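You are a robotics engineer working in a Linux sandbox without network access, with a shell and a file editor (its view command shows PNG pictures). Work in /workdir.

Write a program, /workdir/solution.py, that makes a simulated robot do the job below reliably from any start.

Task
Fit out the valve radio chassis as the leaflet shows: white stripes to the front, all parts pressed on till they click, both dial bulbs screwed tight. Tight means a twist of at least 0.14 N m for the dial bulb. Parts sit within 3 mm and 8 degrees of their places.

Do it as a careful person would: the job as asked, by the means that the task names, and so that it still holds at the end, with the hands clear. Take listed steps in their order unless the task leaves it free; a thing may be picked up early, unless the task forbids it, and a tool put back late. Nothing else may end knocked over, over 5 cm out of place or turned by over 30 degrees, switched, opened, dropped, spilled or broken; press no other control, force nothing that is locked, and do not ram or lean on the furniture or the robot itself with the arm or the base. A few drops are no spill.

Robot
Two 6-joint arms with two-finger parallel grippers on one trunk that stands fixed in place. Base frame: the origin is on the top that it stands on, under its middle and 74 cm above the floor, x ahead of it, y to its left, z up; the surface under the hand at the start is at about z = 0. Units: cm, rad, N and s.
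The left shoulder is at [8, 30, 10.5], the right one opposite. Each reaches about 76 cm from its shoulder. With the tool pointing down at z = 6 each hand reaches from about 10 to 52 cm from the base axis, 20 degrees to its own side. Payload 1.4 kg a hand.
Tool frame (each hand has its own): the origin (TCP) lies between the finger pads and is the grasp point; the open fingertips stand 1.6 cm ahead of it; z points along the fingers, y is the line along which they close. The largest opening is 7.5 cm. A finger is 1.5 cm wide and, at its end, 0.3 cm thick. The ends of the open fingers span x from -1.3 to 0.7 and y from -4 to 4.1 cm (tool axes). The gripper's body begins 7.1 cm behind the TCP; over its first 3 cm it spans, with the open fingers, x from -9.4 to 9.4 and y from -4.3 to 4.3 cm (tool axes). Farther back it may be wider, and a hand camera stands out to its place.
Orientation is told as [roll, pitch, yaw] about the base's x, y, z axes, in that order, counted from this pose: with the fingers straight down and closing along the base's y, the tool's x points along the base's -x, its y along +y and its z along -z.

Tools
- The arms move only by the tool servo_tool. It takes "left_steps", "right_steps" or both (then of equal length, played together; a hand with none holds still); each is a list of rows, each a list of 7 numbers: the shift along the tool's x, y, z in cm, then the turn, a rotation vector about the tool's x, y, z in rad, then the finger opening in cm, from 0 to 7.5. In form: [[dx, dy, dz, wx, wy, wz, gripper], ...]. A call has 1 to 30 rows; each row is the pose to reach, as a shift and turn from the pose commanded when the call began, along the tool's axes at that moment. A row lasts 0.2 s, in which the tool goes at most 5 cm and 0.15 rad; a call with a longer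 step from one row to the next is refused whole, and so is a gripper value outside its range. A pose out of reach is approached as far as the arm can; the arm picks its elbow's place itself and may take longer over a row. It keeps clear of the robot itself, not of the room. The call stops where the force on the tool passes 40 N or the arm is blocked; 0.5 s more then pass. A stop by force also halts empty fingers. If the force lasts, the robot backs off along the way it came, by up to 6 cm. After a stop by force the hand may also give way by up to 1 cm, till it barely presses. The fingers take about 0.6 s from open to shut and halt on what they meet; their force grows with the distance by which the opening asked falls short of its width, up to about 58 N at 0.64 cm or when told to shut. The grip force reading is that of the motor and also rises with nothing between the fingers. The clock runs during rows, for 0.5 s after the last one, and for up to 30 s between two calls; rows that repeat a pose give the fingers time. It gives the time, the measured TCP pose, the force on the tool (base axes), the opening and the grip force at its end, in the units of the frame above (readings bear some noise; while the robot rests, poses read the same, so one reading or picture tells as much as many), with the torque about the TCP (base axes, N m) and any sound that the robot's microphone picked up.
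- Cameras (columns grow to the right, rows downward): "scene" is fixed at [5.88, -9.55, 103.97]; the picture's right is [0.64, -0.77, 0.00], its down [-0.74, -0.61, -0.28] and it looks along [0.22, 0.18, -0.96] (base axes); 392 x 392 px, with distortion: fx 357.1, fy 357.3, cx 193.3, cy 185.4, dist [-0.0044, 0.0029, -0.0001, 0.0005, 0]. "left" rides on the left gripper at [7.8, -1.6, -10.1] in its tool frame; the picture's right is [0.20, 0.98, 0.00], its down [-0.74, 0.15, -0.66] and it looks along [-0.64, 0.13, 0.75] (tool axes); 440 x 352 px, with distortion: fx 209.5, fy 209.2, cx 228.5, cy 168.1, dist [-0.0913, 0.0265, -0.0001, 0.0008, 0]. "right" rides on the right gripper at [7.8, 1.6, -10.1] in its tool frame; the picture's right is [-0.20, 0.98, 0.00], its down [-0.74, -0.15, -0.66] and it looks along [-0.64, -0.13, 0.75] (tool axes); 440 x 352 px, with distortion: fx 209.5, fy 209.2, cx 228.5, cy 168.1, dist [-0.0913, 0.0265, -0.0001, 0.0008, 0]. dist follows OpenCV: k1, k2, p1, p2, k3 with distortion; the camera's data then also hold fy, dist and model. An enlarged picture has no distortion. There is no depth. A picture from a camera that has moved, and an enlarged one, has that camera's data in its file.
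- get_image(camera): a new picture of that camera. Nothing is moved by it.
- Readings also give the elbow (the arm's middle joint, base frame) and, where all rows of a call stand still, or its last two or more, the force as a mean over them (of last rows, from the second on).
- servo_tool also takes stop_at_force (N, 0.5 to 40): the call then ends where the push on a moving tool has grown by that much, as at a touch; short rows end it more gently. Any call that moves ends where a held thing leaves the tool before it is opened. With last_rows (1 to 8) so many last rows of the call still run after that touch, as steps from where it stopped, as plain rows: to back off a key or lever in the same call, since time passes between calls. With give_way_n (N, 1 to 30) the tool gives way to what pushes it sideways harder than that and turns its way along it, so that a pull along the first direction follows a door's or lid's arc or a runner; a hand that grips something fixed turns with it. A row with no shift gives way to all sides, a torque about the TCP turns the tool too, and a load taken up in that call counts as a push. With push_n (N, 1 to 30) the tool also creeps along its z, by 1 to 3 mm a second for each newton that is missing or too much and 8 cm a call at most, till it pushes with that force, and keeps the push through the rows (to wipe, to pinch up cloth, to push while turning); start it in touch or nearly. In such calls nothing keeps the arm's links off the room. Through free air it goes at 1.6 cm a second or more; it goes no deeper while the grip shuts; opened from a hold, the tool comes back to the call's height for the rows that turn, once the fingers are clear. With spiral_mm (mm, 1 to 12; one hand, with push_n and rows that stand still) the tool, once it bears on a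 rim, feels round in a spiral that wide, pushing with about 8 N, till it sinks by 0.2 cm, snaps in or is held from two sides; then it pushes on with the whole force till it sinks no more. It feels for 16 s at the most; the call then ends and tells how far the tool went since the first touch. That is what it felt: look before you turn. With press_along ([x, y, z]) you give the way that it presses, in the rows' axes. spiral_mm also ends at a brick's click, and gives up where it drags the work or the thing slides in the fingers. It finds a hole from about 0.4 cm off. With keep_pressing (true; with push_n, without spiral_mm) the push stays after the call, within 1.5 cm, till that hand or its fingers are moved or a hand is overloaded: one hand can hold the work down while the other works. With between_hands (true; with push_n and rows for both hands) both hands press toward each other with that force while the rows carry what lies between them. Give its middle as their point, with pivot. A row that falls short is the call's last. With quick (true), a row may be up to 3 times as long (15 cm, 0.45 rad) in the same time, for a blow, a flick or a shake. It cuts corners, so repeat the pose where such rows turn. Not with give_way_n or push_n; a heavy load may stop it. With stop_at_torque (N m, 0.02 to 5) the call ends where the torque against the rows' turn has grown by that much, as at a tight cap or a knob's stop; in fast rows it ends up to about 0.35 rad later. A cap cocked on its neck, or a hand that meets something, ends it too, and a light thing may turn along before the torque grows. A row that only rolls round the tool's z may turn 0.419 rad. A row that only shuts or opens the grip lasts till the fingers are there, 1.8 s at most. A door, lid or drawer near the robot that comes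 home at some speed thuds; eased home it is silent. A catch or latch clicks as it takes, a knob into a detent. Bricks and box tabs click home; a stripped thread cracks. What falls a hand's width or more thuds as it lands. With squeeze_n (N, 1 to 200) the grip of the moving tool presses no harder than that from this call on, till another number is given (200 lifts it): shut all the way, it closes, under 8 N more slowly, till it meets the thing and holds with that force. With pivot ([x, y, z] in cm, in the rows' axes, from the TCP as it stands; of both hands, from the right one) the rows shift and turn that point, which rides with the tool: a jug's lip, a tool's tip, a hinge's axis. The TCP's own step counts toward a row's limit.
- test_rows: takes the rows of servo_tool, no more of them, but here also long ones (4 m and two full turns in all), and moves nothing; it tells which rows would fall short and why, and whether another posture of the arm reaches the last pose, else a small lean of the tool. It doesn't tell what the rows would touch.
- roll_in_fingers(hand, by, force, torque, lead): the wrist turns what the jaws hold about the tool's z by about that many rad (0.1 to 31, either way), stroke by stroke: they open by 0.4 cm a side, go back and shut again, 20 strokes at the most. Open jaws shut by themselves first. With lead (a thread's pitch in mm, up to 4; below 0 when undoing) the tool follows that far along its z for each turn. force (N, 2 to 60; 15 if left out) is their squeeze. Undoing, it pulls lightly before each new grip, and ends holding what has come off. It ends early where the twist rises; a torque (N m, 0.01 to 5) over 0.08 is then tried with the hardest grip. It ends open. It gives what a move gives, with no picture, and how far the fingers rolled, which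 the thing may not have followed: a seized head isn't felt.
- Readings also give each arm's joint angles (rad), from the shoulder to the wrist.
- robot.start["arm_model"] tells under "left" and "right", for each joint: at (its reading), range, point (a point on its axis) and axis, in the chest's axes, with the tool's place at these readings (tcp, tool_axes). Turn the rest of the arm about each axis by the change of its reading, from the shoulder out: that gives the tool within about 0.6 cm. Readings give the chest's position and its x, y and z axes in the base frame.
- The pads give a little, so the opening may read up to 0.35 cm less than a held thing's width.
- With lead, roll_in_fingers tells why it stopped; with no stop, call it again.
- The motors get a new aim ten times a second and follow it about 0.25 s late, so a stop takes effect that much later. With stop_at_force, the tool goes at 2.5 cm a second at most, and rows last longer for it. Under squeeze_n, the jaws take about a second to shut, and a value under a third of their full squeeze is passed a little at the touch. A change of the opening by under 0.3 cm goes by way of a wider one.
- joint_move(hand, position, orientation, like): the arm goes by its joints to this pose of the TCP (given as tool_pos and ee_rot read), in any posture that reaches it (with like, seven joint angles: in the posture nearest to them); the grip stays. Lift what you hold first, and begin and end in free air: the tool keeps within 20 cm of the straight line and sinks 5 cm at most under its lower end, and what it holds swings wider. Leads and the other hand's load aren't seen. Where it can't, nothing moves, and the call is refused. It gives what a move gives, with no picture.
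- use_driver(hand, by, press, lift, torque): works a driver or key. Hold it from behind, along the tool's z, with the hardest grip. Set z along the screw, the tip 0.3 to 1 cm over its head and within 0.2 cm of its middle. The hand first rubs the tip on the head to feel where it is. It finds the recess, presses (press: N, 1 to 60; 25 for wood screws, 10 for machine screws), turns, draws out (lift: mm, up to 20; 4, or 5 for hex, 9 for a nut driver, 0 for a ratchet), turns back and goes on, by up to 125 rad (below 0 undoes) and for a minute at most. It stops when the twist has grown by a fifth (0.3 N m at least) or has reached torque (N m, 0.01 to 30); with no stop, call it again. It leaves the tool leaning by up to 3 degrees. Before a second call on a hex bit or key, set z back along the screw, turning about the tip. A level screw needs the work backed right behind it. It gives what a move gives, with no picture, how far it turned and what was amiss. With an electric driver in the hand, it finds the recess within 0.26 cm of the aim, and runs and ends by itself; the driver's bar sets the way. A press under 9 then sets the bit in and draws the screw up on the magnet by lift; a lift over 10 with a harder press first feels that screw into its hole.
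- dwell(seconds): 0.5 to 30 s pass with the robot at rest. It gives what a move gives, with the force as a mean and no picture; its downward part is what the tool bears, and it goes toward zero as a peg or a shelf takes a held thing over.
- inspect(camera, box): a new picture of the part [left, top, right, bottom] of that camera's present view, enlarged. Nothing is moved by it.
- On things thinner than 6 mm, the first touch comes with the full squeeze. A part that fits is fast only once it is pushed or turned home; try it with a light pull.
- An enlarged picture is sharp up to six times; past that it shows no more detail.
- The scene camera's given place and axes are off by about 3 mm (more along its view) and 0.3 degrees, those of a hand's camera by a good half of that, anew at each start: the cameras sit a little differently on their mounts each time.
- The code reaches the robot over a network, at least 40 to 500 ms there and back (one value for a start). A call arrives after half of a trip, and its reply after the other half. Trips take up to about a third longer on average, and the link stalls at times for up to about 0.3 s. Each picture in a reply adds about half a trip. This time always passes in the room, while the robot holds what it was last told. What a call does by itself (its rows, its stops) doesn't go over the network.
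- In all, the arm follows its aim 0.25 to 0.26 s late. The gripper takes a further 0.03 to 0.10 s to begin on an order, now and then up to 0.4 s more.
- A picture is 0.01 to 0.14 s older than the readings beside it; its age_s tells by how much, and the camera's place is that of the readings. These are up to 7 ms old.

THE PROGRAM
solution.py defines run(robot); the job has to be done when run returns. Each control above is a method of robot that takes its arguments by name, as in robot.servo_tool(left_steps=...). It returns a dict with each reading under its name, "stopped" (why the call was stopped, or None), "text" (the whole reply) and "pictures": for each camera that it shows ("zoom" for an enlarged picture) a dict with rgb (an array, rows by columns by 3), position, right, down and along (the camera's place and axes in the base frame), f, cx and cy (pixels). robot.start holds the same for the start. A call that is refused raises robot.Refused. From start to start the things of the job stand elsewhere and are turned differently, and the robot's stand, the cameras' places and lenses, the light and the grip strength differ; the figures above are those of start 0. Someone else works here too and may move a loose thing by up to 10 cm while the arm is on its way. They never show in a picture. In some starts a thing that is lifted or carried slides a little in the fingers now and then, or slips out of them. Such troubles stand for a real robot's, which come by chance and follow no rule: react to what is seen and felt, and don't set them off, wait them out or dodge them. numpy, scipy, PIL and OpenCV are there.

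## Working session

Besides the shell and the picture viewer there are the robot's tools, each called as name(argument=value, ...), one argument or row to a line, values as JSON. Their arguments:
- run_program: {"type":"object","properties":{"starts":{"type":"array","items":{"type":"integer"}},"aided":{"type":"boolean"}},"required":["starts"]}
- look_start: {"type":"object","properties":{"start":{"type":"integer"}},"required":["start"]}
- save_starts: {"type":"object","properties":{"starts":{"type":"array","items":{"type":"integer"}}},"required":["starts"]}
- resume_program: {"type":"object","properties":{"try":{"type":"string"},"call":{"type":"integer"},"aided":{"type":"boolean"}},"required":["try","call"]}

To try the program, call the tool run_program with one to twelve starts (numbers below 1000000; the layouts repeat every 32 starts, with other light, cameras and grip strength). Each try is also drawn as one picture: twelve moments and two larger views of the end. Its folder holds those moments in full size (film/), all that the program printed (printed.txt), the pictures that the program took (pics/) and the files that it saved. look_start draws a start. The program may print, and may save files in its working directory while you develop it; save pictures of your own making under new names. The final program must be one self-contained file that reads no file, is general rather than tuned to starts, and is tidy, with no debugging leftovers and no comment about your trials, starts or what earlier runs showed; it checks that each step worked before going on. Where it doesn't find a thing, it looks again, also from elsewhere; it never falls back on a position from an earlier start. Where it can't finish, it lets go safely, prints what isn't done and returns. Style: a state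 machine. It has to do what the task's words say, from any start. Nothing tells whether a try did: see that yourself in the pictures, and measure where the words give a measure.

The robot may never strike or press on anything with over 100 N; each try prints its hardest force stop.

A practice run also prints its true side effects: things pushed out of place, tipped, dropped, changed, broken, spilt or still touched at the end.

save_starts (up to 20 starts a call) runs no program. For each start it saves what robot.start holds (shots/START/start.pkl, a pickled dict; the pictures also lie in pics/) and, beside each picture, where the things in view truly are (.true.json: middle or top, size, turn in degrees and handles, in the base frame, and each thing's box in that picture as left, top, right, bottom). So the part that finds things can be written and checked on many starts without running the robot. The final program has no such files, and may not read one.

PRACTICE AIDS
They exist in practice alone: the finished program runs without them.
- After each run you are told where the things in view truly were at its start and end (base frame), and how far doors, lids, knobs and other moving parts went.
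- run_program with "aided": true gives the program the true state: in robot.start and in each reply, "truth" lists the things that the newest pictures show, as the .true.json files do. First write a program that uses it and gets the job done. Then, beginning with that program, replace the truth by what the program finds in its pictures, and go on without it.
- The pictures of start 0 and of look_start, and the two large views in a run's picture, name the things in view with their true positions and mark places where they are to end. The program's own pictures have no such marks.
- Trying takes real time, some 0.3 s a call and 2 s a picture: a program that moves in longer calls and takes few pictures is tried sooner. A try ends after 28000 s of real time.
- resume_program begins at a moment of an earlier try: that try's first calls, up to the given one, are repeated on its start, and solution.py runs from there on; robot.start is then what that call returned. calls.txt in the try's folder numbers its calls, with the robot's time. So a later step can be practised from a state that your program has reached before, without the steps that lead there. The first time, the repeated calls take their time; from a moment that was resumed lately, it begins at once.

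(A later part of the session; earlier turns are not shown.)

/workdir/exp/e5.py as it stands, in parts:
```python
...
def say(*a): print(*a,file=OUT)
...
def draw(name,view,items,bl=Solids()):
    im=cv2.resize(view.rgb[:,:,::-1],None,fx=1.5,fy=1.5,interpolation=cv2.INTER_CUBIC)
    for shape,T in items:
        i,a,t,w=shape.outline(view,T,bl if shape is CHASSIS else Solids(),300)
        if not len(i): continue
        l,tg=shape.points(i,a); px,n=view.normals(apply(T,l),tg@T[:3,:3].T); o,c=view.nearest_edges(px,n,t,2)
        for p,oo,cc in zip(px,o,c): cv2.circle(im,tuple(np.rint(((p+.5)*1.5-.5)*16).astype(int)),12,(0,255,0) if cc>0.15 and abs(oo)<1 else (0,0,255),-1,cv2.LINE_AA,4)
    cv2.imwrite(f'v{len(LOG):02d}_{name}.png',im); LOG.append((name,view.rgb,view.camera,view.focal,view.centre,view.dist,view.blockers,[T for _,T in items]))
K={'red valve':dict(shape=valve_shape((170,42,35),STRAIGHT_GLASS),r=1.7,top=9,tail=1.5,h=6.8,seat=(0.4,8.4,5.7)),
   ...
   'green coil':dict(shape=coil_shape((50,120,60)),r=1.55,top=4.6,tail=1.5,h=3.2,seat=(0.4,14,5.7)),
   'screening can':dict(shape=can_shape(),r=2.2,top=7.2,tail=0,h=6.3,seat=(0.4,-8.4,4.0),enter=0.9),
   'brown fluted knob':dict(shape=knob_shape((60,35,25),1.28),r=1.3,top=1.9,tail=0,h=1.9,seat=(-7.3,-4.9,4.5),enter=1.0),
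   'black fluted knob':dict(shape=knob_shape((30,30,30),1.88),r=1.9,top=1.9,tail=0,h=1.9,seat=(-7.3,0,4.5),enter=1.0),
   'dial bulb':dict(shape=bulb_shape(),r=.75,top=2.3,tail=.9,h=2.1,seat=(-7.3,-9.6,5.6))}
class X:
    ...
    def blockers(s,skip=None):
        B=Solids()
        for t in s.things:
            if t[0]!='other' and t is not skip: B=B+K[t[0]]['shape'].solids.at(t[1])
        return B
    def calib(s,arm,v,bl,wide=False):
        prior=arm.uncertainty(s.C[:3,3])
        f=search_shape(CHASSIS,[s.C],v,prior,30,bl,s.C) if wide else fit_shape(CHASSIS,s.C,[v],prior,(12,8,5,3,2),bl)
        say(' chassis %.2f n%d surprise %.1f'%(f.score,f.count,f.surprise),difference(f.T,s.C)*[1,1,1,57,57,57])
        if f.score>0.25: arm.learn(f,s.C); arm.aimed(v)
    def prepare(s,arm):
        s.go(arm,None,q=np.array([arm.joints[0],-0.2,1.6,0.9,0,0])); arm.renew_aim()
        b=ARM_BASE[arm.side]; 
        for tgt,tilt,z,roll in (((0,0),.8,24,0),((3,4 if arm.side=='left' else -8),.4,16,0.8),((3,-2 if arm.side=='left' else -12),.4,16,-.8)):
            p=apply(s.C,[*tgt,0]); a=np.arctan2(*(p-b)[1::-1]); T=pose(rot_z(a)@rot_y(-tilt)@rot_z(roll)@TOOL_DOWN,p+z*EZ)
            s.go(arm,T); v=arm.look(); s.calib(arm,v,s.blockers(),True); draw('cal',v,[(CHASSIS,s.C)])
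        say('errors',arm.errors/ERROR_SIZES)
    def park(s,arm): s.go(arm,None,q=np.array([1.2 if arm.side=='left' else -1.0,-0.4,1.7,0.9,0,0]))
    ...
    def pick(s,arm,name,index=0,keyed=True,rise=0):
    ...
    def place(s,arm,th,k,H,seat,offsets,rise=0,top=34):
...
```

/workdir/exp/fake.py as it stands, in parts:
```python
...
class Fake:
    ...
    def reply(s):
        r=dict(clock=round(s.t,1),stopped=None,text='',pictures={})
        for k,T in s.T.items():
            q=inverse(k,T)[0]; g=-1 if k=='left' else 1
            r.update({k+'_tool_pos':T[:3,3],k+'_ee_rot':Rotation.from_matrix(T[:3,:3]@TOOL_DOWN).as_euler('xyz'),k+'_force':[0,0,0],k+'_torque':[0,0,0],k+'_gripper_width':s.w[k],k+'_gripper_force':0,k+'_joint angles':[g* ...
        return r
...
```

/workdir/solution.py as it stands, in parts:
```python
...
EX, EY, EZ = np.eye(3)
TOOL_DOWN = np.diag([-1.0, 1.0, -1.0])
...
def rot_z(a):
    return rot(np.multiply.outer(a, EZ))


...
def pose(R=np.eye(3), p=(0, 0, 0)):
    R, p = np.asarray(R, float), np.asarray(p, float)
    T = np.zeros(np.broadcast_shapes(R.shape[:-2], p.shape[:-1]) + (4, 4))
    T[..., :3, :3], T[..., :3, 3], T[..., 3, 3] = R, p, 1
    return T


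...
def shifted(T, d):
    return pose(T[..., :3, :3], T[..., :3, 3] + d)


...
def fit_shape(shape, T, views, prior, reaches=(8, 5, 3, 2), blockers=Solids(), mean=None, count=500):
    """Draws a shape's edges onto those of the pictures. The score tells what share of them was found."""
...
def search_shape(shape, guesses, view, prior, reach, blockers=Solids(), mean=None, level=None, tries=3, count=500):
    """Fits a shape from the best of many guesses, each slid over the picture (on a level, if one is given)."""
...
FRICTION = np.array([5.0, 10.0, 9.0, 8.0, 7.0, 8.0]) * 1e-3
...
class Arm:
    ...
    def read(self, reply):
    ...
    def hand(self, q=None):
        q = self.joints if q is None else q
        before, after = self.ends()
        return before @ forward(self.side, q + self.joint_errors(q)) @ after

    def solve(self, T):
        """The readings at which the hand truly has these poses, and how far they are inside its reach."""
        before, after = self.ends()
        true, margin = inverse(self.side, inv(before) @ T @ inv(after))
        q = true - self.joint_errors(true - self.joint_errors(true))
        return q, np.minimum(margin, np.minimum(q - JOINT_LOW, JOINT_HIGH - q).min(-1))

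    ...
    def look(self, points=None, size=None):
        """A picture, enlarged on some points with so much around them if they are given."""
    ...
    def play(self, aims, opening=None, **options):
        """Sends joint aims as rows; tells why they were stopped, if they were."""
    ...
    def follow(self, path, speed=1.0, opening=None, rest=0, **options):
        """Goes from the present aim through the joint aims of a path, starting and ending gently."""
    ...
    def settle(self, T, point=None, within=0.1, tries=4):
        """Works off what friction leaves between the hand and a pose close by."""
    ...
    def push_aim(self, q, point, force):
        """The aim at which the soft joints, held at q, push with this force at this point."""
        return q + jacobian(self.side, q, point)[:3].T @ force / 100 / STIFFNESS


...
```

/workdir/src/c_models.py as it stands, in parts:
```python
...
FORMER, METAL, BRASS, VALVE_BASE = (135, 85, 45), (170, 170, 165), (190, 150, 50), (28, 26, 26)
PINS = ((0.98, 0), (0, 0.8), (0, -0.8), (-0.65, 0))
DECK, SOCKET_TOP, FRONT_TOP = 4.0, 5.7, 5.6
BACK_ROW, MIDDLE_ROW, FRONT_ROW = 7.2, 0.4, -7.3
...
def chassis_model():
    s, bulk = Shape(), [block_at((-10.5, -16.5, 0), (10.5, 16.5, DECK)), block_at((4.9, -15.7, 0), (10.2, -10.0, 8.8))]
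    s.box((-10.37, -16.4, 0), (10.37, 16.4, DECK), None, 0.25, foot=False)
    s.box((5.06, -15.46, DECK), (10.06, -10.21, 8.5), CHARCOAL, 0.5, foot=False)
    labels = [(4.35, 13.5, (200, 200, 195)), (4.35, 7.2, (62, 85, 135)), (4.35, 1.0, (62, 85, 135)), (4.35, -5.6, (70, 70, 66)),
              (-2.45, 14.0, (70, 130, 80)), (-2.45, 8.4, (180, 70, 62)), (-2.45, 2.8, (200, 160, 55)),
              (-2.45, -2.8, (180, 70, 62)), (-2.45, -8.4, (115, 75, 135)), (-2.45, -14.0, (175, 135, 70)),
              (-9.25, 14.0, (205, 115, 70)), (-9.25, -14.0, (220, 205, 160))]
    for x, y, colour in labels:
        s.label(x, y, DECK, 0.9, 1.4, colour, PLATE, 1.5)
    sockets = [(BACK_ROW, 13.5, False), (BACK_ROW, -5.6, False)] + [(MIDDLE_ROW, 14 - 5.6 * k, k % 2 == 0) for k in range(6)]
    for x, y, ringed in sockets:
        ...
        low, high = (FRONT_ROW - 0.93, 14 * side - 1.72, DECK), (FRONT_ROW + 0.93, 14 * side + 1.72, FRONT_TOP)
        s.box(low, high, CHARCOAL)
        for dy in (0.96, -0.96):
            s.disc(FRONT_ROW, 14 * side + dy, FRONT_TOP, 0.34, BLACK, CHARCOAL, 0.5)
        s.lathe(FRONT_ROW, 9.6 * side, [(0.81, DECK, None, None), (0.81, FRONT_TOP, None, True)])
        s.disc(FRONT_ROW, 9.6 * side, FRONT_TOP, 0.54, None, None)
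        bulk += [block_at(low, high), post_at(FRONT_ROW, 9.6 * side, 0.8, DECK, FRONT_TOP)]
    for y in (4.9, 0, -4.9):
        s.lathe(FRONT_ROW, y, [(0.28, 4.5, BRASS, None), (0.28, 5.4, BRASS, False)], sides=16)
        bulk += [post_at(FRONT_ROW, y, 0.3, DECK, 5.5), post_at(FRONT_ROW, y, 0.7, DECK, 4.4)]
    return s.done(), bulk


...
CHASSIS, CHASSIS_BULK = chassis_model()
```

View /workdir/runs/010_start0/film.png

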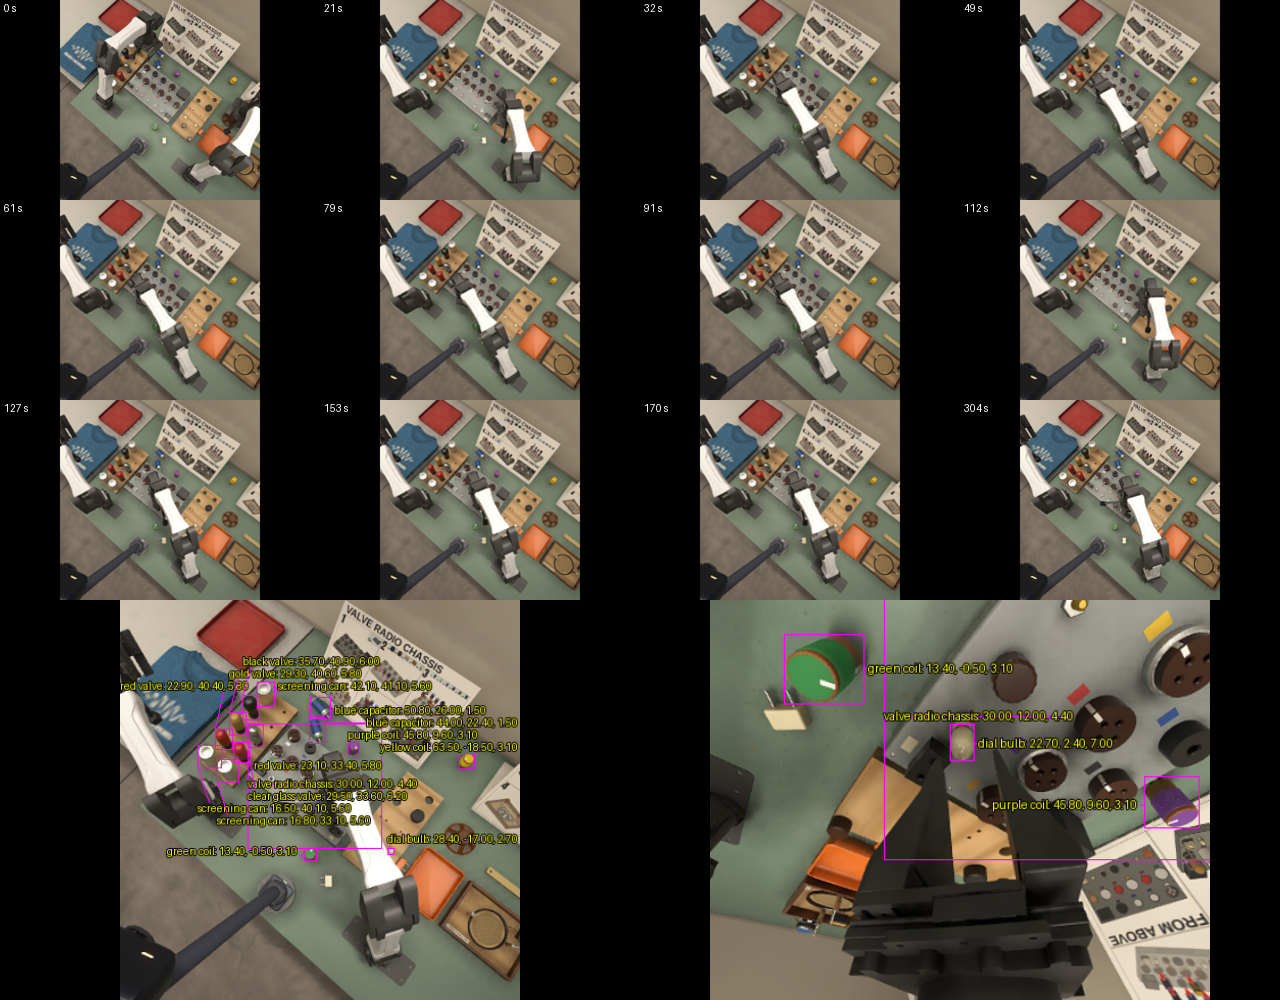

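```bash
cd /workdir && python3 - <<'EOF'
import re
p='src/c_models.py'; s=open(p).read()
s=s.replace("DECK, SOCKET_TOP, FRONT_TOP = 4.0, 5.7, 5.6","DECK, SOCKET_TOP, FRONT_TOP = 4.22, 5.92, 5.82")
s=s.replace("(10.06, -10.21, 8.5)","(10.06, -10.21, 8.72)").replace("4.85","5.07").replace("[(0.28, 4.5, BRASS, None), (0.28, 5.4, BRASS, False)]","[(0.28, 4.7, BRASS, None), (0.28, 5.6, BRASS, False)]").replace("0.3, DECK, 5.5)","0.3, DECK, 5.7)").replace("0.7, DECK, 4.4)","0.7, DECK, 4.6)")
open(p,'w').write(s)
s=open('exp/e5.py').read()
s=s.replace(",5.7)",",5.92)").replace("-8.4,4.0)","-8.4,4.22)").replace(",4.5),enter=1.0",",5.1),enter=0.7").replace("-9.6,5.6))","-9.6,6.0))").replace("view.dist,view.blockers,","view.dist,view.blockers.bodies,")
s=s.replace("f=search_shape(CHASSIS,[s.C],v,prior,30,bl,s.C) if wide else fit_shape(CHASSIS,s.C,[v],prior,(12,8,5,3,2),bl)","f=search_shape(CHASSIS,[s.C],v,prior,30,bl,s.C)")
s=s[:s.index("OFFS=")]
open('exp/h5.py','w').write(s)
EOF
cat > exp/e6.py <<'EOF'
def run(robot):
    x=X(robot); L,R=x.arms['left'],x.arms['right']
    def bulb():
        b=[t for t in R.reply.get('truth',[]) if 'bulb' in t['name'] and t['centre'][2]>5]
        return [(t['centre'][2],t['yaw'],t['tilt'],{k:v for k,v in t.items() if k not in('name','size','foot_top_z','centre','yaw','tilt','box')}) for t in b]
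    def note(tag):
        extra=[l for l in R.reply['text'].split('\n') if not l.startswith(('left','right','chest','clock','truth'))]
        say(f'  {tag} t{R.reply["clock"]} roll {R.joints[5]:.2f} lead',((R.aim-R.joints)*1000).round(0),'F',R.force.round(0),'Mz',R.reply['right_torque'][2],'w',R.width,R.reply['right_gripper_force'],'z %.2f'%R.hand()[2,3],bulb(),str(extra)[:80] if extra else '')
    try:
        x.park(L); x.prepare(R)
        th,k,H,seat=x.pick(R,'dial bulb',keyed=False); H=x.place(R,th,k,H,seat,[(0,0,0)],top=0+4)
        T0=R.hand(); T0=pose(rot_z(np.arctan2(T0[1,1],T0[0,1])-np.pi/2)@TOOL_DOWN,[*(seat[:2,3]+(T0[:3,3]-(T0@H)[:3,3])[:2]),T0[2,3]])
        c=seat[:3,3]; z=0
        def at(a,z=0): return R.solve(pose(rot_z(-a),c)@shifted(T0,-c+z*EZ))[0]
        a0=0; lo=-1.5-R.joints[5]; hi=1.5-R.joints[5]
        def sweep(a,b,push,**kw):
            qs=np.array([at(u,z) for u in np.linspace(a,b,12)]); d=np.gradient(qs,axis=0)
            return R.follow([R.push_aim(q,c,-push*EZ)+FRICTION*np.clip(e/.004,-1,1)*.8 for q,e in zip(qs[1:],d[1:])],.9,**kw)
        plan=[8]*5+[12,16,20,25,30,40,58] if x.C[1,3]<13 else [20]*5+[30,40,58]
        for sq in plan:
            R.play([R.aim]*2,0.0,squeeze_n=sq); note(f'shut {sq}')
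            for u in range(3):
                sweep(a0+(hi-a0)*u/3,a0+(hi-a0)*(u+1)/3,2,rest=2); note('   turn')
            R.play([R.aim]*2,2.4); z=R.hand()[2,3]-T0[2,3]; sweep(hi,lo,0); a0=lo; R.settle(R.hand(at(lo,z)),within=.08)
            v=R.look(c+EZ,4); x.calib(R,v,x.blockers()); draw('bulb',v,[(CHASSIS,x.C)]); R.play([R.aim]); note('back')
    finally:
        pickle.dump(LOG,open('log.pkl','wb'))
EOF
cat src/[a-e]_*.py exp/h5.py exp/e6.py > solution.py && python3 exp/fake.py 0 && python3 exp/fake.py 12; tail -3 tmp/fake/out.txt
```

```text
     turn t177.4 roll 1.33 lead [ 0. -0.  0. -0.  0.  0.] F [0 0 0] Mz 0 w 3.0 0 z 4.68 [] ['']
 chassis 0.00 n406 surprise 0.0 [ 0.  0. -0. -0.  0. -0.]
  back t186.2 roll -1.46 lead [ 0.  0. -0.  0.  0.  0.] F [0 0 0] Mz 0 w 2.4 0 z 4.72 [] ['']
```

run_program(
  starts=[0,12],
  aided=true,
)

```text
start 0: the program ran to its end; ended at 320 s after 166 calls; force stops 0; side effects: none; picture: runs/011_start0/film.png
truly, at the start (base frame, cm): valve radio chassis middle [30.0, 12.0, 4.4], turned -90.0 degrees; red valve middle [23.1, 33.4, 5.8], turned -113.0 degrees; gold valve middle [29.3, 40.6, 5.8], turned -103.0 degrees; clear glass valve middle [29.5, 33.6, 6.2], turned -58.0 degrees; black valve middle [35.7, 40.9, 6.0], turned -118.0 degrees; green coil middle [13.4, -0.5, 3.1], turned 108.0 degrees; yellow coil middle [63.5, -18.5, 3.1], turned -135.0 degrees; purple coil middle [45.8, 9.6, 3.1], turned -21.0 degrees; screening can middle [42.1, 41.1, 5.6], turned -88.0 degrees; screening can middle [16.8, 33.1, 5.6], turned -88.0 degrees; blue capacitor middle [50.8, 26.0, 1.5], turned 169.0 degrees; blue capacitor middle [44.0, 22.4, 1.5], turned 146.0 degrees; dial bulb middle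 [28.4, -10.0, 2.7], turned -90.0 degrees; dial bulb middle [28.4, -17.0, 2.7], turned -90.0 degrees; brown fluted knob middle [24.3, -12.2, 3.0], turned -74.0 degrees; brown fluted knob middle [20.5, -18.8, 3.0], turned 106.0 degrees
truly, at the end (base frame, cm): valve radio chassis middle [30.0, 12.0, 4.4], turned -90.0 degrees; red valve middle [22.9, 40.4, 5.8], turned -68.0 degrees; red valve middle [23.1, 33.4, 5.8], turned -113.0 degrees; gold valve middle [29.3, 40.6, 5.8], turned -103.0 degrees; clear glass valve middle [29.5, 33.6, 6.2], turned -58.0 degrees; black valve middle [35.7, 40.9, 6.0], turned -118.0 degrees; green coil middle [13.4, -0.5, 3.1], turned 108.0 degrees; yellow coil middle [63.5, -18.5, 3.1], turned -135.0 degrees; purple coil middle [45.8, 9.6, 3.1], turned -21.0 degrees; screening can middle [42.1, 41.1, 5.6], turned -88.0 degrees; screening can middle [16.5, 40.1, 5.6], turned -88.0 degrees; screening can middle [16.8, 33.1, 5.6], turned -88.0 degrees; blue capacitor middle [50.8, 26.0, 1.5], turned 169.0 degrees; blue capacitor middle [44.0, 22.4, 1.5], turned 146.0 degrees; dial bulb middle [22.7, 2.4, 6.6], turned 76.0 degrees; dial bulb middle [28.4, -17.1, 2.7], turned -90.0 degrees

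start 12: the program ran to its end; ended at 240 s after 120 calls; force stops 0; side effects: none; picture: runs/011_start12/film.png
truly, at the start (base frame, cm): valve radio chassis middle [30.0, 17.0, 4.4], turned -90.0 degrees; red valve middle [28.4, 46.0, 5.8], turned -70.0 degrees; red valve middle [28.4, 39.0, 5.8], turned -115.0 degrees; gold valve middle [34.8, 46.0, 5.8], turned -105.0 degrees; clear glass valve middle [34.8, 39.0, 6.2], turned -60.0 degrees; black valve middle [41.2, 46.0, 6.0], turned -120.0 degrees; green coil middle [57.7, -11.1, 3.1], turned 41.0 degrees; yellow coil middle [44.4, 20.4, 3.1], turned -101.0 degrees; purple coil middle [48.8, 12.4, 3.1], turned 104.0 degrees; screening can middle [47.6, 46.0, 5.6], turned -90.0 degrees; screening can middle [21.2, 46.4, 5.6], turned -11.0 degrees; screening can middle [22.0, 39.0, 5.6], turned -90.0 degrees; blue capacitor middle [43.9, 33.1, 1.9], turned 44.0 degrees; blue capacitor middle [47.1, 26.3, 1.5], turned 99.0 degrees; dial bulb middle [28.4, -5.0, 2.7], turned -90.0 degrees; dial bulb middle [28.4, -12.0, 2.7], turned -90.0 degrees
truly, at the end (base frame, cm): valve radio chassis middle [30.0, 17.0, 4.4], turned -90.0 degrees; red valve middle [28.4, 46.0, 5.8], turned -70.0 degrees; red valve middle [28.4, 39.0, 5.8], turned -115.0 degrees; gold valve middle [34.8, 46.0, 5.8], turned -105.0 degrees; clear glass valve middle [34.8, 39.0, 6.2], turned -60.0 degrees; black valve middle [41.2, 46.0, 6.0], turned -120.0 degrees; green coil middle [57.7, -11.1, 3.1], turned 41.0 degrees; yellow coil middle [44.4, 20.4, 3.1], turned -101.0 degrees; purple coil middle [48.8, 12.4, 3.1], turned 104.0 degrees; screening can middle [47.6, 46.0, 5.6], turned -90.0 degrees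; screening can middle [21.2, 46.4, 5.6], turned -11.0 degrees; screening can middle [22.0, 39.0, 5.6], turned -90.0 degrees; blue capacitor middle [43.9, 33.1, 1.9], turned 44.0 degrees; blue capacitor middle [47.1, 26.3, 1.5], turned 99.0 degrees; dial bulb middle [22.7, 7.4, 6.5], turned -31.0 degrees; dial bulb middle [28.4, -12.0, 2.7], turned -90.0 degrees
```

```bash
cd /workdir && for s in 0 12; do sed -n '/PICK/,$p' runs/011_start$s/out.txt | grep -v "^ chassis" | sed 's/, {})\]//; s/  */ /g' | cut -c1-170; done
```

```text
PICK dial bulb tilt 0.0
go right cpu 0.16 20.6 
 part 0.48 [ 0.04 0.02 0.12 -0.3 0.39 -0.63]
 shut t26.4 at [-0.01 -0.01 -0.01] [ 0.1 0.1 -0.1] F [-1. -0. 1.] w 1.35 
 grip force 58.4
 lifted t28.5 at [-0.21 -0.05 2.04] [-0.4 0.7 0. ] F [-1. 1. -2.] w 1.35 
go right cpu 0.19 30.8 
 held 0.44 [-0.02 -0.08 -0.04 0.2 -0.03 0.01] axis y -0.05
 held 0.39 [ 0.01 -0. -0. 0.11 0.05 0. ] axis y -0.05
 hover (0, 0, 0) t38.7 at [0.03 0.08 1.16] [-0. -0.1 0.1] F [-2. -3. -1.] w 1.35 
 down t41.0 at [0.13 0.09 0.72] [ 0.2 -0.3 -0. ] F [1. 2. 8.] w 1.35 
 press 4 t42.3 at [0.16 0.06 0.72] [ 0.3 -0.4 -0.1] F [1. 2. 8.] w 1.35 
 eased t43.8 at [-0.06 -0.08 0.43] [ 0. 0.1 -0.1] F [1. 2. 3.] w 1.35 
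 held 0.45 [ 0.05 0.03 -0.06 -0.39 1.01 -0.01] axis y -0.04
 seen t43.8 at [-0.16 -0.05 0.47] [-0.3 1.1 -0. ] F [1. 2. 3.] w 1.35 
 shut 8 t45.5 roll -0.02 lead [ 0. 5. 10. -15. 1. -0.] F [1. 2. 3.] Mz 0.04 w 1.42 9.5 z 8.54 [(7.1, -68.0, 0 
 turn t48.1 roll 0.43 lead [ -6. 0. 13. -16. 5. 16.] F [1. 3. 3.] Mz 0.05 w 1.42 9.8 z 8.55 [(7.0, -96.0, 0 
 turn t50.6 roll 0.90 lead [ -4. -4. 16. -16. 11. 11.] F [2. 3. 4.] Mz 0.04 w 1.42 9.4 z 8.47 [(7.0, -125.0, 0 
 turn t53.1 roll 1.38 lead [-4. -2. 12. -4. 7. 13.] F [2. 3. 3.] Mz 0.07 w 1.42 9.8 z 8.41 [(7.0, -153.0, 0 
 back t63.6 roll -1.38 lead [ 9. -17. 7. -1. 4. -5.] F [1. 2. 1.] Mz 0.01 w 2.43 0.1 z 8.11 [(7.0, -153.0, 0 
 shut 8 t66.0 roll -1.38 lead [ 5. -15. 5. -5. 3. -5.] F [ 1. 1. -0.] Mz -0.02 w 1.42 7.8 z 8.12 [(7.0, -153.0, 0 
 turn t69.3 roll -0.45 lead [-7. 22. -9. 5. -7. 15.] F [-1. -1. 1.] Mz 0.05 w 1.42 7.9 z 8.13 [(7.0, 151.0, 0 
 turn t72.5 roll 0.44 lead [ -4. -4. 20. -17. 3. 13.] F [1. 4. 4.] Mz 0.02 w 1.42 6.8 z 8.13 [(7.0, 92.0, 0 
 turn t75.6 roll 1.39 lead [-3. -1. 13. -5. 0. 7.] F [2. 2. 3.] Mz 0.04 w 1.42 7.4 z 8.02 [(6.9, 34.0, 0 
 back t87.0 roll -1.38 lead [ 4. -17. -0. -5. -4. -4.] F [ 0. 1. -1.] Mz 0.0 w 2.46 0.1 z 7.99 [(6.9, 34.0, 0 
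 shut 8 t89.4 roll -1.38 lead [ 3. -15. -1. -8. -2. -5.] F [1. 1. 0.] Mz -0.02 w 1.43 7.3 z 8.06 [(6.9, 34.0, 0 
 turn t92.7 roll -0.45 lead [-6. 19. -3. -4. -6. 11.] F [-1. -2. 1.] Mz 0.04 w 1.43 7.0 z 8.09 [(6.9, -22.0, 0 
 turn t95.8 roll 0.45 lead [ -5. -2. 19. -19. 2. 12.] F [1. 3. 3.] Mz 0.0 w 1.43 7.4 z 8.08 [(6.9, -80.0, 0 
 turn t98.9 roll 1.38 lead [ -4. -3. 18. -10. 2. 13.] F [1. 1. 3.] Mz 0.05 w 1.43 7.4 z 7.97 [(6.8, -137.0, 0 
 back t111.3 roll -1.38 lead [ 4. -16. -9. 7. -4. -4.] F [ 0. -0. -1.] Mz 0.0 w 2.42 0.1 z 7.43 [(6.8, -137.0, 0 
 shut 8 t113.7 roll -1.38 lead [ 3. -15. -6. 2. -4. -4.] F [ 1. -0. -0.] Mz -0.01 w 1.41 7.0 z 7.54 [(6.8, -137.0, 0 
 turn t117.1 roll -0.46 lead [-5. 19. -2. -5. -5. 17.] F [-2. -3. 1.] Mz 0.07 w 1.41 7.2 z 7.56 [(6.8, 168.0, 0 
 turn t120.2 roll 0.44 lead [ -5. -1. 20. -21. 5. 14.] F [1. 2. 3.] Mz 0.05 w 1.41 6.7 z 7.59 [(6.8, 112.0, 0 
 turn t123.3 roll 1.38 lead [ -2. -2. 19. -10. 6. 14.] F [2. 2. 4.] Mz 0.08 w 1.41 7.2 z 7.49 [(6.8, 55.0, 0 
 back t135.3 roll -1.38 lead [ 2. -20. -5. -1. -0. -5.] F [ 0. -0. -1.] Mz -0.02 w 2.46 0.1 z 7.44 [(6.8, 55.0, 0 
 shut 8 t138.0 roll -1.38 lead [ 3. -12. -4. -4. 3. -5.] F [ 0. 0. -0.] Mz -0.01 w 1.42 7.6 z 7.70 [(6.8, 55.0, 0 
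 turn t141.3 roll -0.46 lead [-6. 22. -1. -3. -4. 17.] F [-2. -2. 2.] Mz 0.08 w 1.42 7.6 z 7.72 [(6.7, 0.0, 0 
 turn t144.4 roll 0.45 lead [ -6. 5. 16. -12. -2. 10.] F [1. 2. 4.] Mz 0.05 w 1.42 7.4 z 7.69 [(6.7, -58.0, 0 
 turn t147.6 roll 1.38 lead [ -1. 0. 19. -10. 3. 11.] F [2. 2. 4.] Mz 0.05 w 1.42 7.2 z 7.59 [(6.7, -115.0, 0 
 back t159.9 roll -1.38 lead [ 2. -18. -1. 4. -4. -2.] F [ 0. 1. -1.] Mz 0.02 w 2.44 0.0 z 7.44 [(6.7, -115.0, 0 
 shut 12 t161.7 roll -1.38 lead [ 2. -16. -1. 1. -4. -2.] F [ 0. 1. -0.] Mz 0.02 w 1.4 8.9 z 7.52 [(6.7, -115.0, 0 
 turn t165.0 roll -0.45 lead [-7. 19. -3. -2. -5. 14.] F [-2. -1. 2.] Mz 0.05 w 1.4 9.4 z 7.55 [(6.6, -170.0, 0 
 turn t168.1 roll 0.44 lead [-6. 5. 9. -9. 3. 15.] F [0. 1. 2.] Mz 0.04 w 1.4 9.1 z 7.54 [(6.6, 134.0, 0 
 turn t171.2 roll 1.38 lead [-4. -1. 16. -8. 2. 13.] F [2. 2. 4.] Mz 0.05 w 1.4 9.2 z 7.50 [(6.6, 77.0, 0 
 back t183.5 roll -1.38 lead [ 3. -17. -2. 1. -5. -8.] F [ 0. -1. -1.] Mz -0.04 w 2.43 0.0 z 7.44 [(6.6, 77.0, 0 
 shut 16 t185.4 roll -1.38 lead [ 3. -16. -2. -0. -4. -8.] F [ 1. 1. -0.] Mz -0.07 w 1.58 17.6 z 7.46 [(6.6, 77.0, 0 
 turn t188.7 roll -0.45 lead [-7. 17. -6. 14. -0. 13.] F [-1. -1. 1.] Mz 0.07 w 1.59 17.2 z 7.35 [(6.6, 77.0, 0 
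 turn t191.8 roll 0.44 lead [-5. -5. 16. -4. -4. 20.] F [1. 2. 2.] Mz 0.15 w 1.59 18.0 z 7.30 [(6.6, 77.0, 0 
 turn t194.9 roll 1.37 lead [ -5. -11. 15. -3. 4. 21.] F [2. 3. 2.] Mz 0.16 w 1.59 17.2 z 7.10 [(6.6, 77.0, 0 
 back t206.3 roll -1.38 lead [ 5. -9. -7. 5. -4. -4.] F [ 0. 1. -0.] Mz 0.03 w 2.38 0.0 z 7.16 [(6.6, 77.0, 0 
 shut 20 t208.0 roll -1.38 lead [ 5. -9. -7. 3. -3. -4.] F [ 1. 0. -0.] Mz -0.05 w 1.59 18.1 z 7.15 [(6.6, 77.0, 0 
 turn t211.4 roll -0.46 lead [-6. 15. 1. -6. -5. 20.] F [-2. -2. 2.] Mz 0.09 w 1.6 20.5 z 7.11 [(6.6, 77.0, 0 
 turn t214.5 roll 0.43 lead [-5. -2. 13. -9. 3. 25.] F [2. 3. 3.] Mz 0.13 w 1.6 21.4 z 6.99 [(6.6, 77.0, 0 
 turn t217.6 roll 1.37 lead [ -5. -10. 18. -6. 7. 24.] F [1. 2. 2.] Mz 0.11 w 1.59 20.0 z 6.82 [(6.6, 77.0, 0 
 back t230.0 roll -1.38 lead [ 5. -17. -4. -2. 2. -2.] F [ 0. 0. -1.] Mz -0.02 w 2.38 0.1 z 6.65 [(6.6, 77.0, 0 
 shut 25 t231.5 roll -1.38 lead [ 5. -17. -4. -4. 2. -1.] F [ 1. 1. -0.] Mz -0.03 w 1.57 22.4 z 6.66 [(6.6, 77.0, 0 
 turn t234.8 roll -0.47 lead [-5. 16. -3. -5. -4. 27.] F [-0. -1. 1.] Mz 0.16 w 1.57 25.9 z 6.63 [(6.6, 77.0, 0 
 turn t238.0 roll 0.43 lead [-6. -1. 10. -8. 4. 29.] F [0. 0. 2.] Mz 0.16 w 1.57 25.9 z 6.54 [(6.6, 77.0, 0 
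 turn t241.1 roll 1.37 lead [-6. -6. 12. -0. 6. 23.] F [2. 4. 3.] Mz 0.18 w 1.57 25.9 z 6.38 [(6.6, 77.0, 0 
 back t253.6 roll -1.38 lead [ 1. -16. 6. -1. -6. -7.] F [ 1. 1. -0.] Mz 0.03 w 2.4 0.0 z 6.44 [(6.6, 77.0, 0 
 shut 30 t255.1 roll -1.38 lead [ 1. -14. 3. -6. -4. -7.] F [1. 1. 0.] Mz -0.05 w 1.6 29.8 z 6.40 [(6.6, 77.0, 0 
 turn t258.4 roll -0.47 lead [ -6. 13. 4. -10. -2. 29.] F [-1. -3. 1.] Mz 0.19 w 1.6 30.4 z 6.39 [(6.6, 77.0, 0 
 turn t261.6 roll 0.43 lead [ -5. -4. 19. -16. 5. 30.] F [2. 3. 3.] Mz 0.21 w 1.6 30.2 z 6.33 [(6.6, 76.0, 0 
 turn t264.7 roll 1.37 lead [-6. -7. 17. -5. 7. 28.] F [1. 3. 3.] Mz 0.21 w 1.6 30.4 z 6.18 [(6.6, 76.0, 0 
 back t276.1 roll -1.38 lead [ 3. -8. 2. 12. 7. -3.] F [1. 1. 0.] Mz 0.0 w 2.37 0.1 z 5.95 [(6.6, 76.0, 0 
 shut 40 t277.4 roll -1.38 lead [ 3. -8. 1. 8. 7. -4.] F [1. 2. 0.] Mz -0.13 w 1.6 35.7 z 5.93 [(6.6, 76.0, 0 
 turn t280.7 roll -0.47 lead [-5. 19. -8. -6. -3. 36.] F [-1. -2. 2.] Mz 0.23 w 1.6 36.4 z 5.97 [(6.6, 76.0, 0 
 turn t283.8 roll 0.42 lead [-9. 3. 9. -9. 3. 38.] F [1. 4. 4.] Mz 0.32 w 1.6 36.5 z 5.97 [(6.6, 76.0, 0 
 turn t287.0 roll 1.37 lead [-6. -7. 23. -9. -5. 30.] F [2. 4. 4.] Mz 0.25 w 1.6 37.1 z 5.90 [(6.6, 76.0, 0 
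 back t297.4 roll -1.38 lead [ 5. -5. 9. 5. 13. -4.] F [1. 1. 0.] Mz -0.04 w 2.38 0.1 z 5.95 [(6.6, 76.0, 0 
 shut 58 t298.7 roll -1.38 lead [ 4. -5. 8. 4. 12. -6.] F [1. 2. 1.] Mz -0.17 w 1.55 57.7 z 5.94 [(6.6, 76.0, 0 
 turn t302.0 roll -0.48 lead [-7. 19. -2. -8. -0. 42.] F [-2. -3. 1.] Mz 0.33 w 1.55 58.1 z 6.04 [(6.6, 76.0, 0 
 turn t305.1 roll 0.41 lead [-11. 2. 15. -13. 3. 45.] F [-0. 2. 3.] Mz 0.39 w 1.55 57.9 z 6.04 [(6.6, 76.0, 0 
 turn t308.3 roll 1.36 lead [-14. -1. 20. -6. -3. 39.] F [2. 6. 5.] Mz 0.39 w 1.55 57.8 z 5.97 [(6.6, 76.0, 0 
 back t319.6 roll -1.38 lead [ 7. -5. 5. 8. -5. 4.] F [ 0. -0. -0.] Mz 0.02 w 2.37 0.1 z 5.92 [(6.6, 76.0, 0 
PICK dial bulb tilt 0.0
go right cpu 0.11 21.7 
 part 0.52 [-0.16 0.16 0.11 -0.2 0.47 0.33]
 shut t26.9 at [ 0.01 -0.01 0. ] [ 0. -0. 0.2] F [ 0. -0. 1.] w 1.34 
 grip force 53.1
 lifted t29.1 at [-0.11 -0.13 1.86] [-0.7 0.6 -0.1] F [ 0. -0. -1.] w 1.34 
go right cpu 0.14 32.2 
 held 0.50 [-0.01 0.08 0.07 -0.49 -1.67 -0.03] axis y 0.06
 held 0.44 [-0.01 -0. 0. -0.04 -0.21 0.01] axis y 0.06
 hover (0, 0, 0) t39.8 at [0.09 0.04 1.06] [-0.2 -0.1 0. ] F [1. 2. 1.] w 1.34 
 down t42.2 at [ 0.03 -0.05 0.43] [-0.1 -0.3 -0.1] F [1. 0. 2.] w 1.34 
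 press 4 t43.9 at [ 0.04 -0.03 0.35] [ 0. -0.3 -0. ] F [-0. -0. 5.] w 1.34 
 eased t45.7 at [ 0.02 -0.11 0.41] [-0. -0.3 -0.1] F [0. 0. 1.] w 1.34 
 held 0.40 [ 0.03 0.03 -0.01 -0.55 -0.08 -0.02] axis y 0.07
 seen t45.7 at [-0.02 -0.05 0.41] [ 0.4 0.1 -0. ] F [0. 0. 1.] w 1.34 
 shut 20 t47.6 roll -0.70 lead [ 2. 5. 9. -8. -2. 0.] F [ 0. -0. 1.] Mz 0.04 w 1.39 22.6 z 8.63 [(7.1, -31.0, 0 
 turn t50.4 roll -0.05 lead [-5. 16. -4. -2. -7. 10.] F [2. 3. 4.] Mz 0.03 w 1.39 23.8 z 8.65 [(7.0, -73.0, 0 
 turn t53.1 roll 0.62 lead [ -6. 2. 12. -12. -3. 9.] F [1. 4. 4.] Mz 0.04 w 1.39 23.3 z 8.61 [(7.0, -116.0, 0 
 turn t55.9 roll 1.31 lead [-2. -0. 12. -7. 5. 7.] F [2. 4. 3.] Mz 0.03 w 1.39 23.9 z 8.51 [(7.0, -159.0, 0 
 back t66.0 roll -1.47 lead [ 3. -12. 2. -3. 4. -9.] F [1. 3. 0.] Mz -0.04 w 2.39 0.1 z 8.46 [(7.0, -159.0, 0 
 shut 20 t68.2 roll -1.48 lead [ 4. -10. -1. -3. 3. -2.] F [0. 0. 0.] Mz -0.01 w 1.38 16.0 z 8.45 [(7.0, -159.0, 0 
 turn t72.1 roll -0.53 lead [-2. 17. -3. 0. -5. 9.] F [-1. -4. 0.] Mz -0.01 w 1.38 15.6 z 8.49 [(7.0, 144.0, 0 
 turn t75.8 roll 0.38 lead [-2. 8. 2. -2. 2. 6.] F [0. 0. 2.] Mz 0.04 w 1.38 16.1 z 8.49 [(6.9, 85.0, 0 
 turn t79.9 roll 1.32 lead [-4. 2. 7. -3. 2. 4.] F [1. 2. 2.] Mz 0.06 w 1.38 15.9 z 8.36 [(6.9, 27.0, 0 
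 back t92.7 roll -1.48 lead [ -2. -11. 2. 2. 3. -8.] F [0. 1. 0.] Mz 0.0 w 2.37 0.1 z 8.50 [(6.9, 27.0, 0 
 shut 20 t94.7 roll -1.48 lead [ -3. -10. 2. 1. 3. -6.] F [0. 0. 0.] Mz 0.01 w 1.36 15.5 z 8.53 [(6.9, 27.0, 0 
 turn t98.1 roll -0.54 lead [-3. 18. 4. -1. -5. 13.] F [-2. -4. 0.] Mz 0.03 w 1.36 16.3 z 8.52 [(6.9, -29.0, 0 
 turn t101.3 roll 0.38 lead [ -4. 3. 18. -11. -4. 6.] F [1. 2. 4.] Mz -0.01 w 1.36 15.4 z 8.52 [(6.8, -86.0, 0 
 turn t104.5 roll 1.31 lead [ -0. -1. 19. -13. 2. 10.] F [1. 1. 3.] Mz 0.02 w 1.36 15.7 z 8.39 [(6.8, -142.0, 0 
 back t117.3 roll -1.47 lead [ 3. -5. -15. 5. 5. 4.] F [ 0. -0. -1.] Mz 0.03 w 2.37 0.0 z 8.33 [(6.8, -142.0, 0 
 shut 20 t119.9 roll -1.47 lead [ 5. -9. -8. 3. 5. 4.] F [ 0. -0. -0.] Mz -0.01 w 1.34 15.9 z 8.35 [(6.8, -142.0, 0 
 turn t123.3 roll -0.53 lead [-3. 21. -8. 6. -8. 10.] F [-1. -4. 0.] Mz 0.05 w 1.34 16.3 z 8.36 [(6.8, 161.0, 0 
 turn t126.5 roll 0.37 lead [ -3. -5. 22. -18. -1. 10.] F [0. 1. 1.] Mz 0.02 w 1.35 16.1 z 8.37 [(6.8, 104.0, 0 
 turn t129.7 roll 1.31 lead [ -2. -7. 22. -15. 4. 9.] F [1. 1. 2.] Mz 0.02 w 1.34 15.6 z 8.26 [(6.7, 47.0, 0 
 back t142.4 roll -1.48 lead [ 3. -13. 2. 0. 2. -4.] F [1. 2. 0.] Mz -0.02 w 2.37 0.0 z 8.11 [(6.7, 47.0, 0 
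 shut 20 t144.4 roll -1.48 lead [ 2. -10. -1. -1. 1. -1.] F [1. 2. 0.] Mz 0.03 w 1.38 16.4 z 8.13 [(6.7, 47.0, 0 
 turn t147.8 roll -0.53 lead [ -4. 14. 10. -9. -10. 9.] F [-2. -4. 1.] Mz 0.03 w 1.38 15.4 z 8.15 [(6.7, -10.0, 0 
 turn t151.0 roll 0.37 lead [ -3. 4. 17. -14. -1. 13.] F [1. 3. 4.] Mz 0.05 w 1.38 15.9 z 8.17 [(6.7, -67.0, 0 
 turn t154.3 roll 1.32 lead [-4. 4. 12. -8. 2. 2.] F [1. 2. 3.] Mz 0.01 w 1.37 15.9 z 8.03 [(6.6, -125.0, 0 
 back t167.2 roll -1.48 lead [ 3. -3. -12. 5. -2. 8.] F [-1. -1. -1.] Mz 0.03 w 2.38 0.0 z 8.37 [(6.6, -125.0, 0 
 shut 30 t169.2 roll -1.47 lead [ 3. -3. -11. 2. -1. 1.] F [ 0. -1. 0.] Mz -0.01 w 1.37 31.8 z 8.39 [(6.6, -124.0, 0 
 turn t172.6 roll -0.53 lead [ -5. 29. -3. 2. -13. 12.] F [-1. -3. 2.] Mz 0.07 w 1.37 31.6 z 8.39 [(6.6, 179.0, 0 
 turn t175.8 roll 0.38 lead [ -4. 9. 20. -17. -6. 6.] F [1. 3. 5.] Mz 0.06 w 1.37 31.8 z 8.41 [(6.6, 121.0, 0 
 turn t179.0 roll 1.31 lead [ -4. 7. 19. -14. -0. 5.] F [2. 3. 4.] Mz 0.06 w 1.37 31.5 z 8.29 [(6.6, 64.0, 0 
 back t192.1 roll -1.48 lead [ 1. -12. 8. -3. 4. 1.] F [0. 1. 0.] Mz 0.01 w 2.36 0.1 z 8.58 [(6.6, 64.0, 0 
 shut 40 t193.5 roll -1.48 lead [ 1. -12. 8. -3. 4. 1.] F [1. 1. 0.] Mz -0.01 w 1.36 34.1 z 8.59 [(6.6, 64.0, 0 
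 turn t197.0 roll -0.53 lead [-5. 26. -4. 5. -8. 9.] F [-2. -3. 1.] Mz 0.04 w 1.36 34.7 z 8.59 [(6.5, 7.0, 0 
 turn t200.2 roll 0.34 lead [ -6. 2. 25. -22. 2. 43.] F [1. 2. 4.] Mz 0.26 w 1.36 34.2 z 8.63 [(6.5, -31.0, 0 
 turn t203.4 roll 1.29 lead [ 1. 8. 15. -1. -7. 34.] F [2. 2. 5.] Mz 0.21 w 1.35 32.9 z 8.55 [(6.5, -31.0, 0 
 back t216.5 roll -1.47 lead [ 4. -5. -16. 8. 8. -5.] F [ 0. -0. -1.] Mz -0.02 w 2.39 0.0 z 8.08 [(6.5, -31.0, 0 
 shut 58 t217.9 roll -1.48 lead [ 4. -6. -16. 11. 6. -3.] F [ 0. -1. -1.] Mz 0.0 w 1.37 53.0 z 8.08 [(6.5, -31.0, 0 
 turn t221.2 roll -0.58 lead [ -7. 19. -9. 1. -10. 54.] F [-0. -2. 1.] Mz 0.37 w 1.36 52.9 z 8.11 [(6.5, -32.0, 0 
 turn t224.4 roll 0.33 lead [-6. 2. 12. -2. 2. 57.] F [3. 4. 4.] Mz 0.4 w 1.37 52.3 z 8.15 [(6.5, -32.0, 0 
 turn t227.7 roll 1.28 lead [-4. -1. 16. -1. -5. 44.] F [2. 3. 4.] Mz 0.38 w 1.33 53.0 z 8.06 [(6.5, -32.0, 0 
 back t239.6 roll -1.48 lead [ 7. -9. -6. 1. 7. 1.] F [-0. -0. -0.] Mz -0.03 w 2.43 0.1 z 7.92 [(6.5, -31.0, 0 
```

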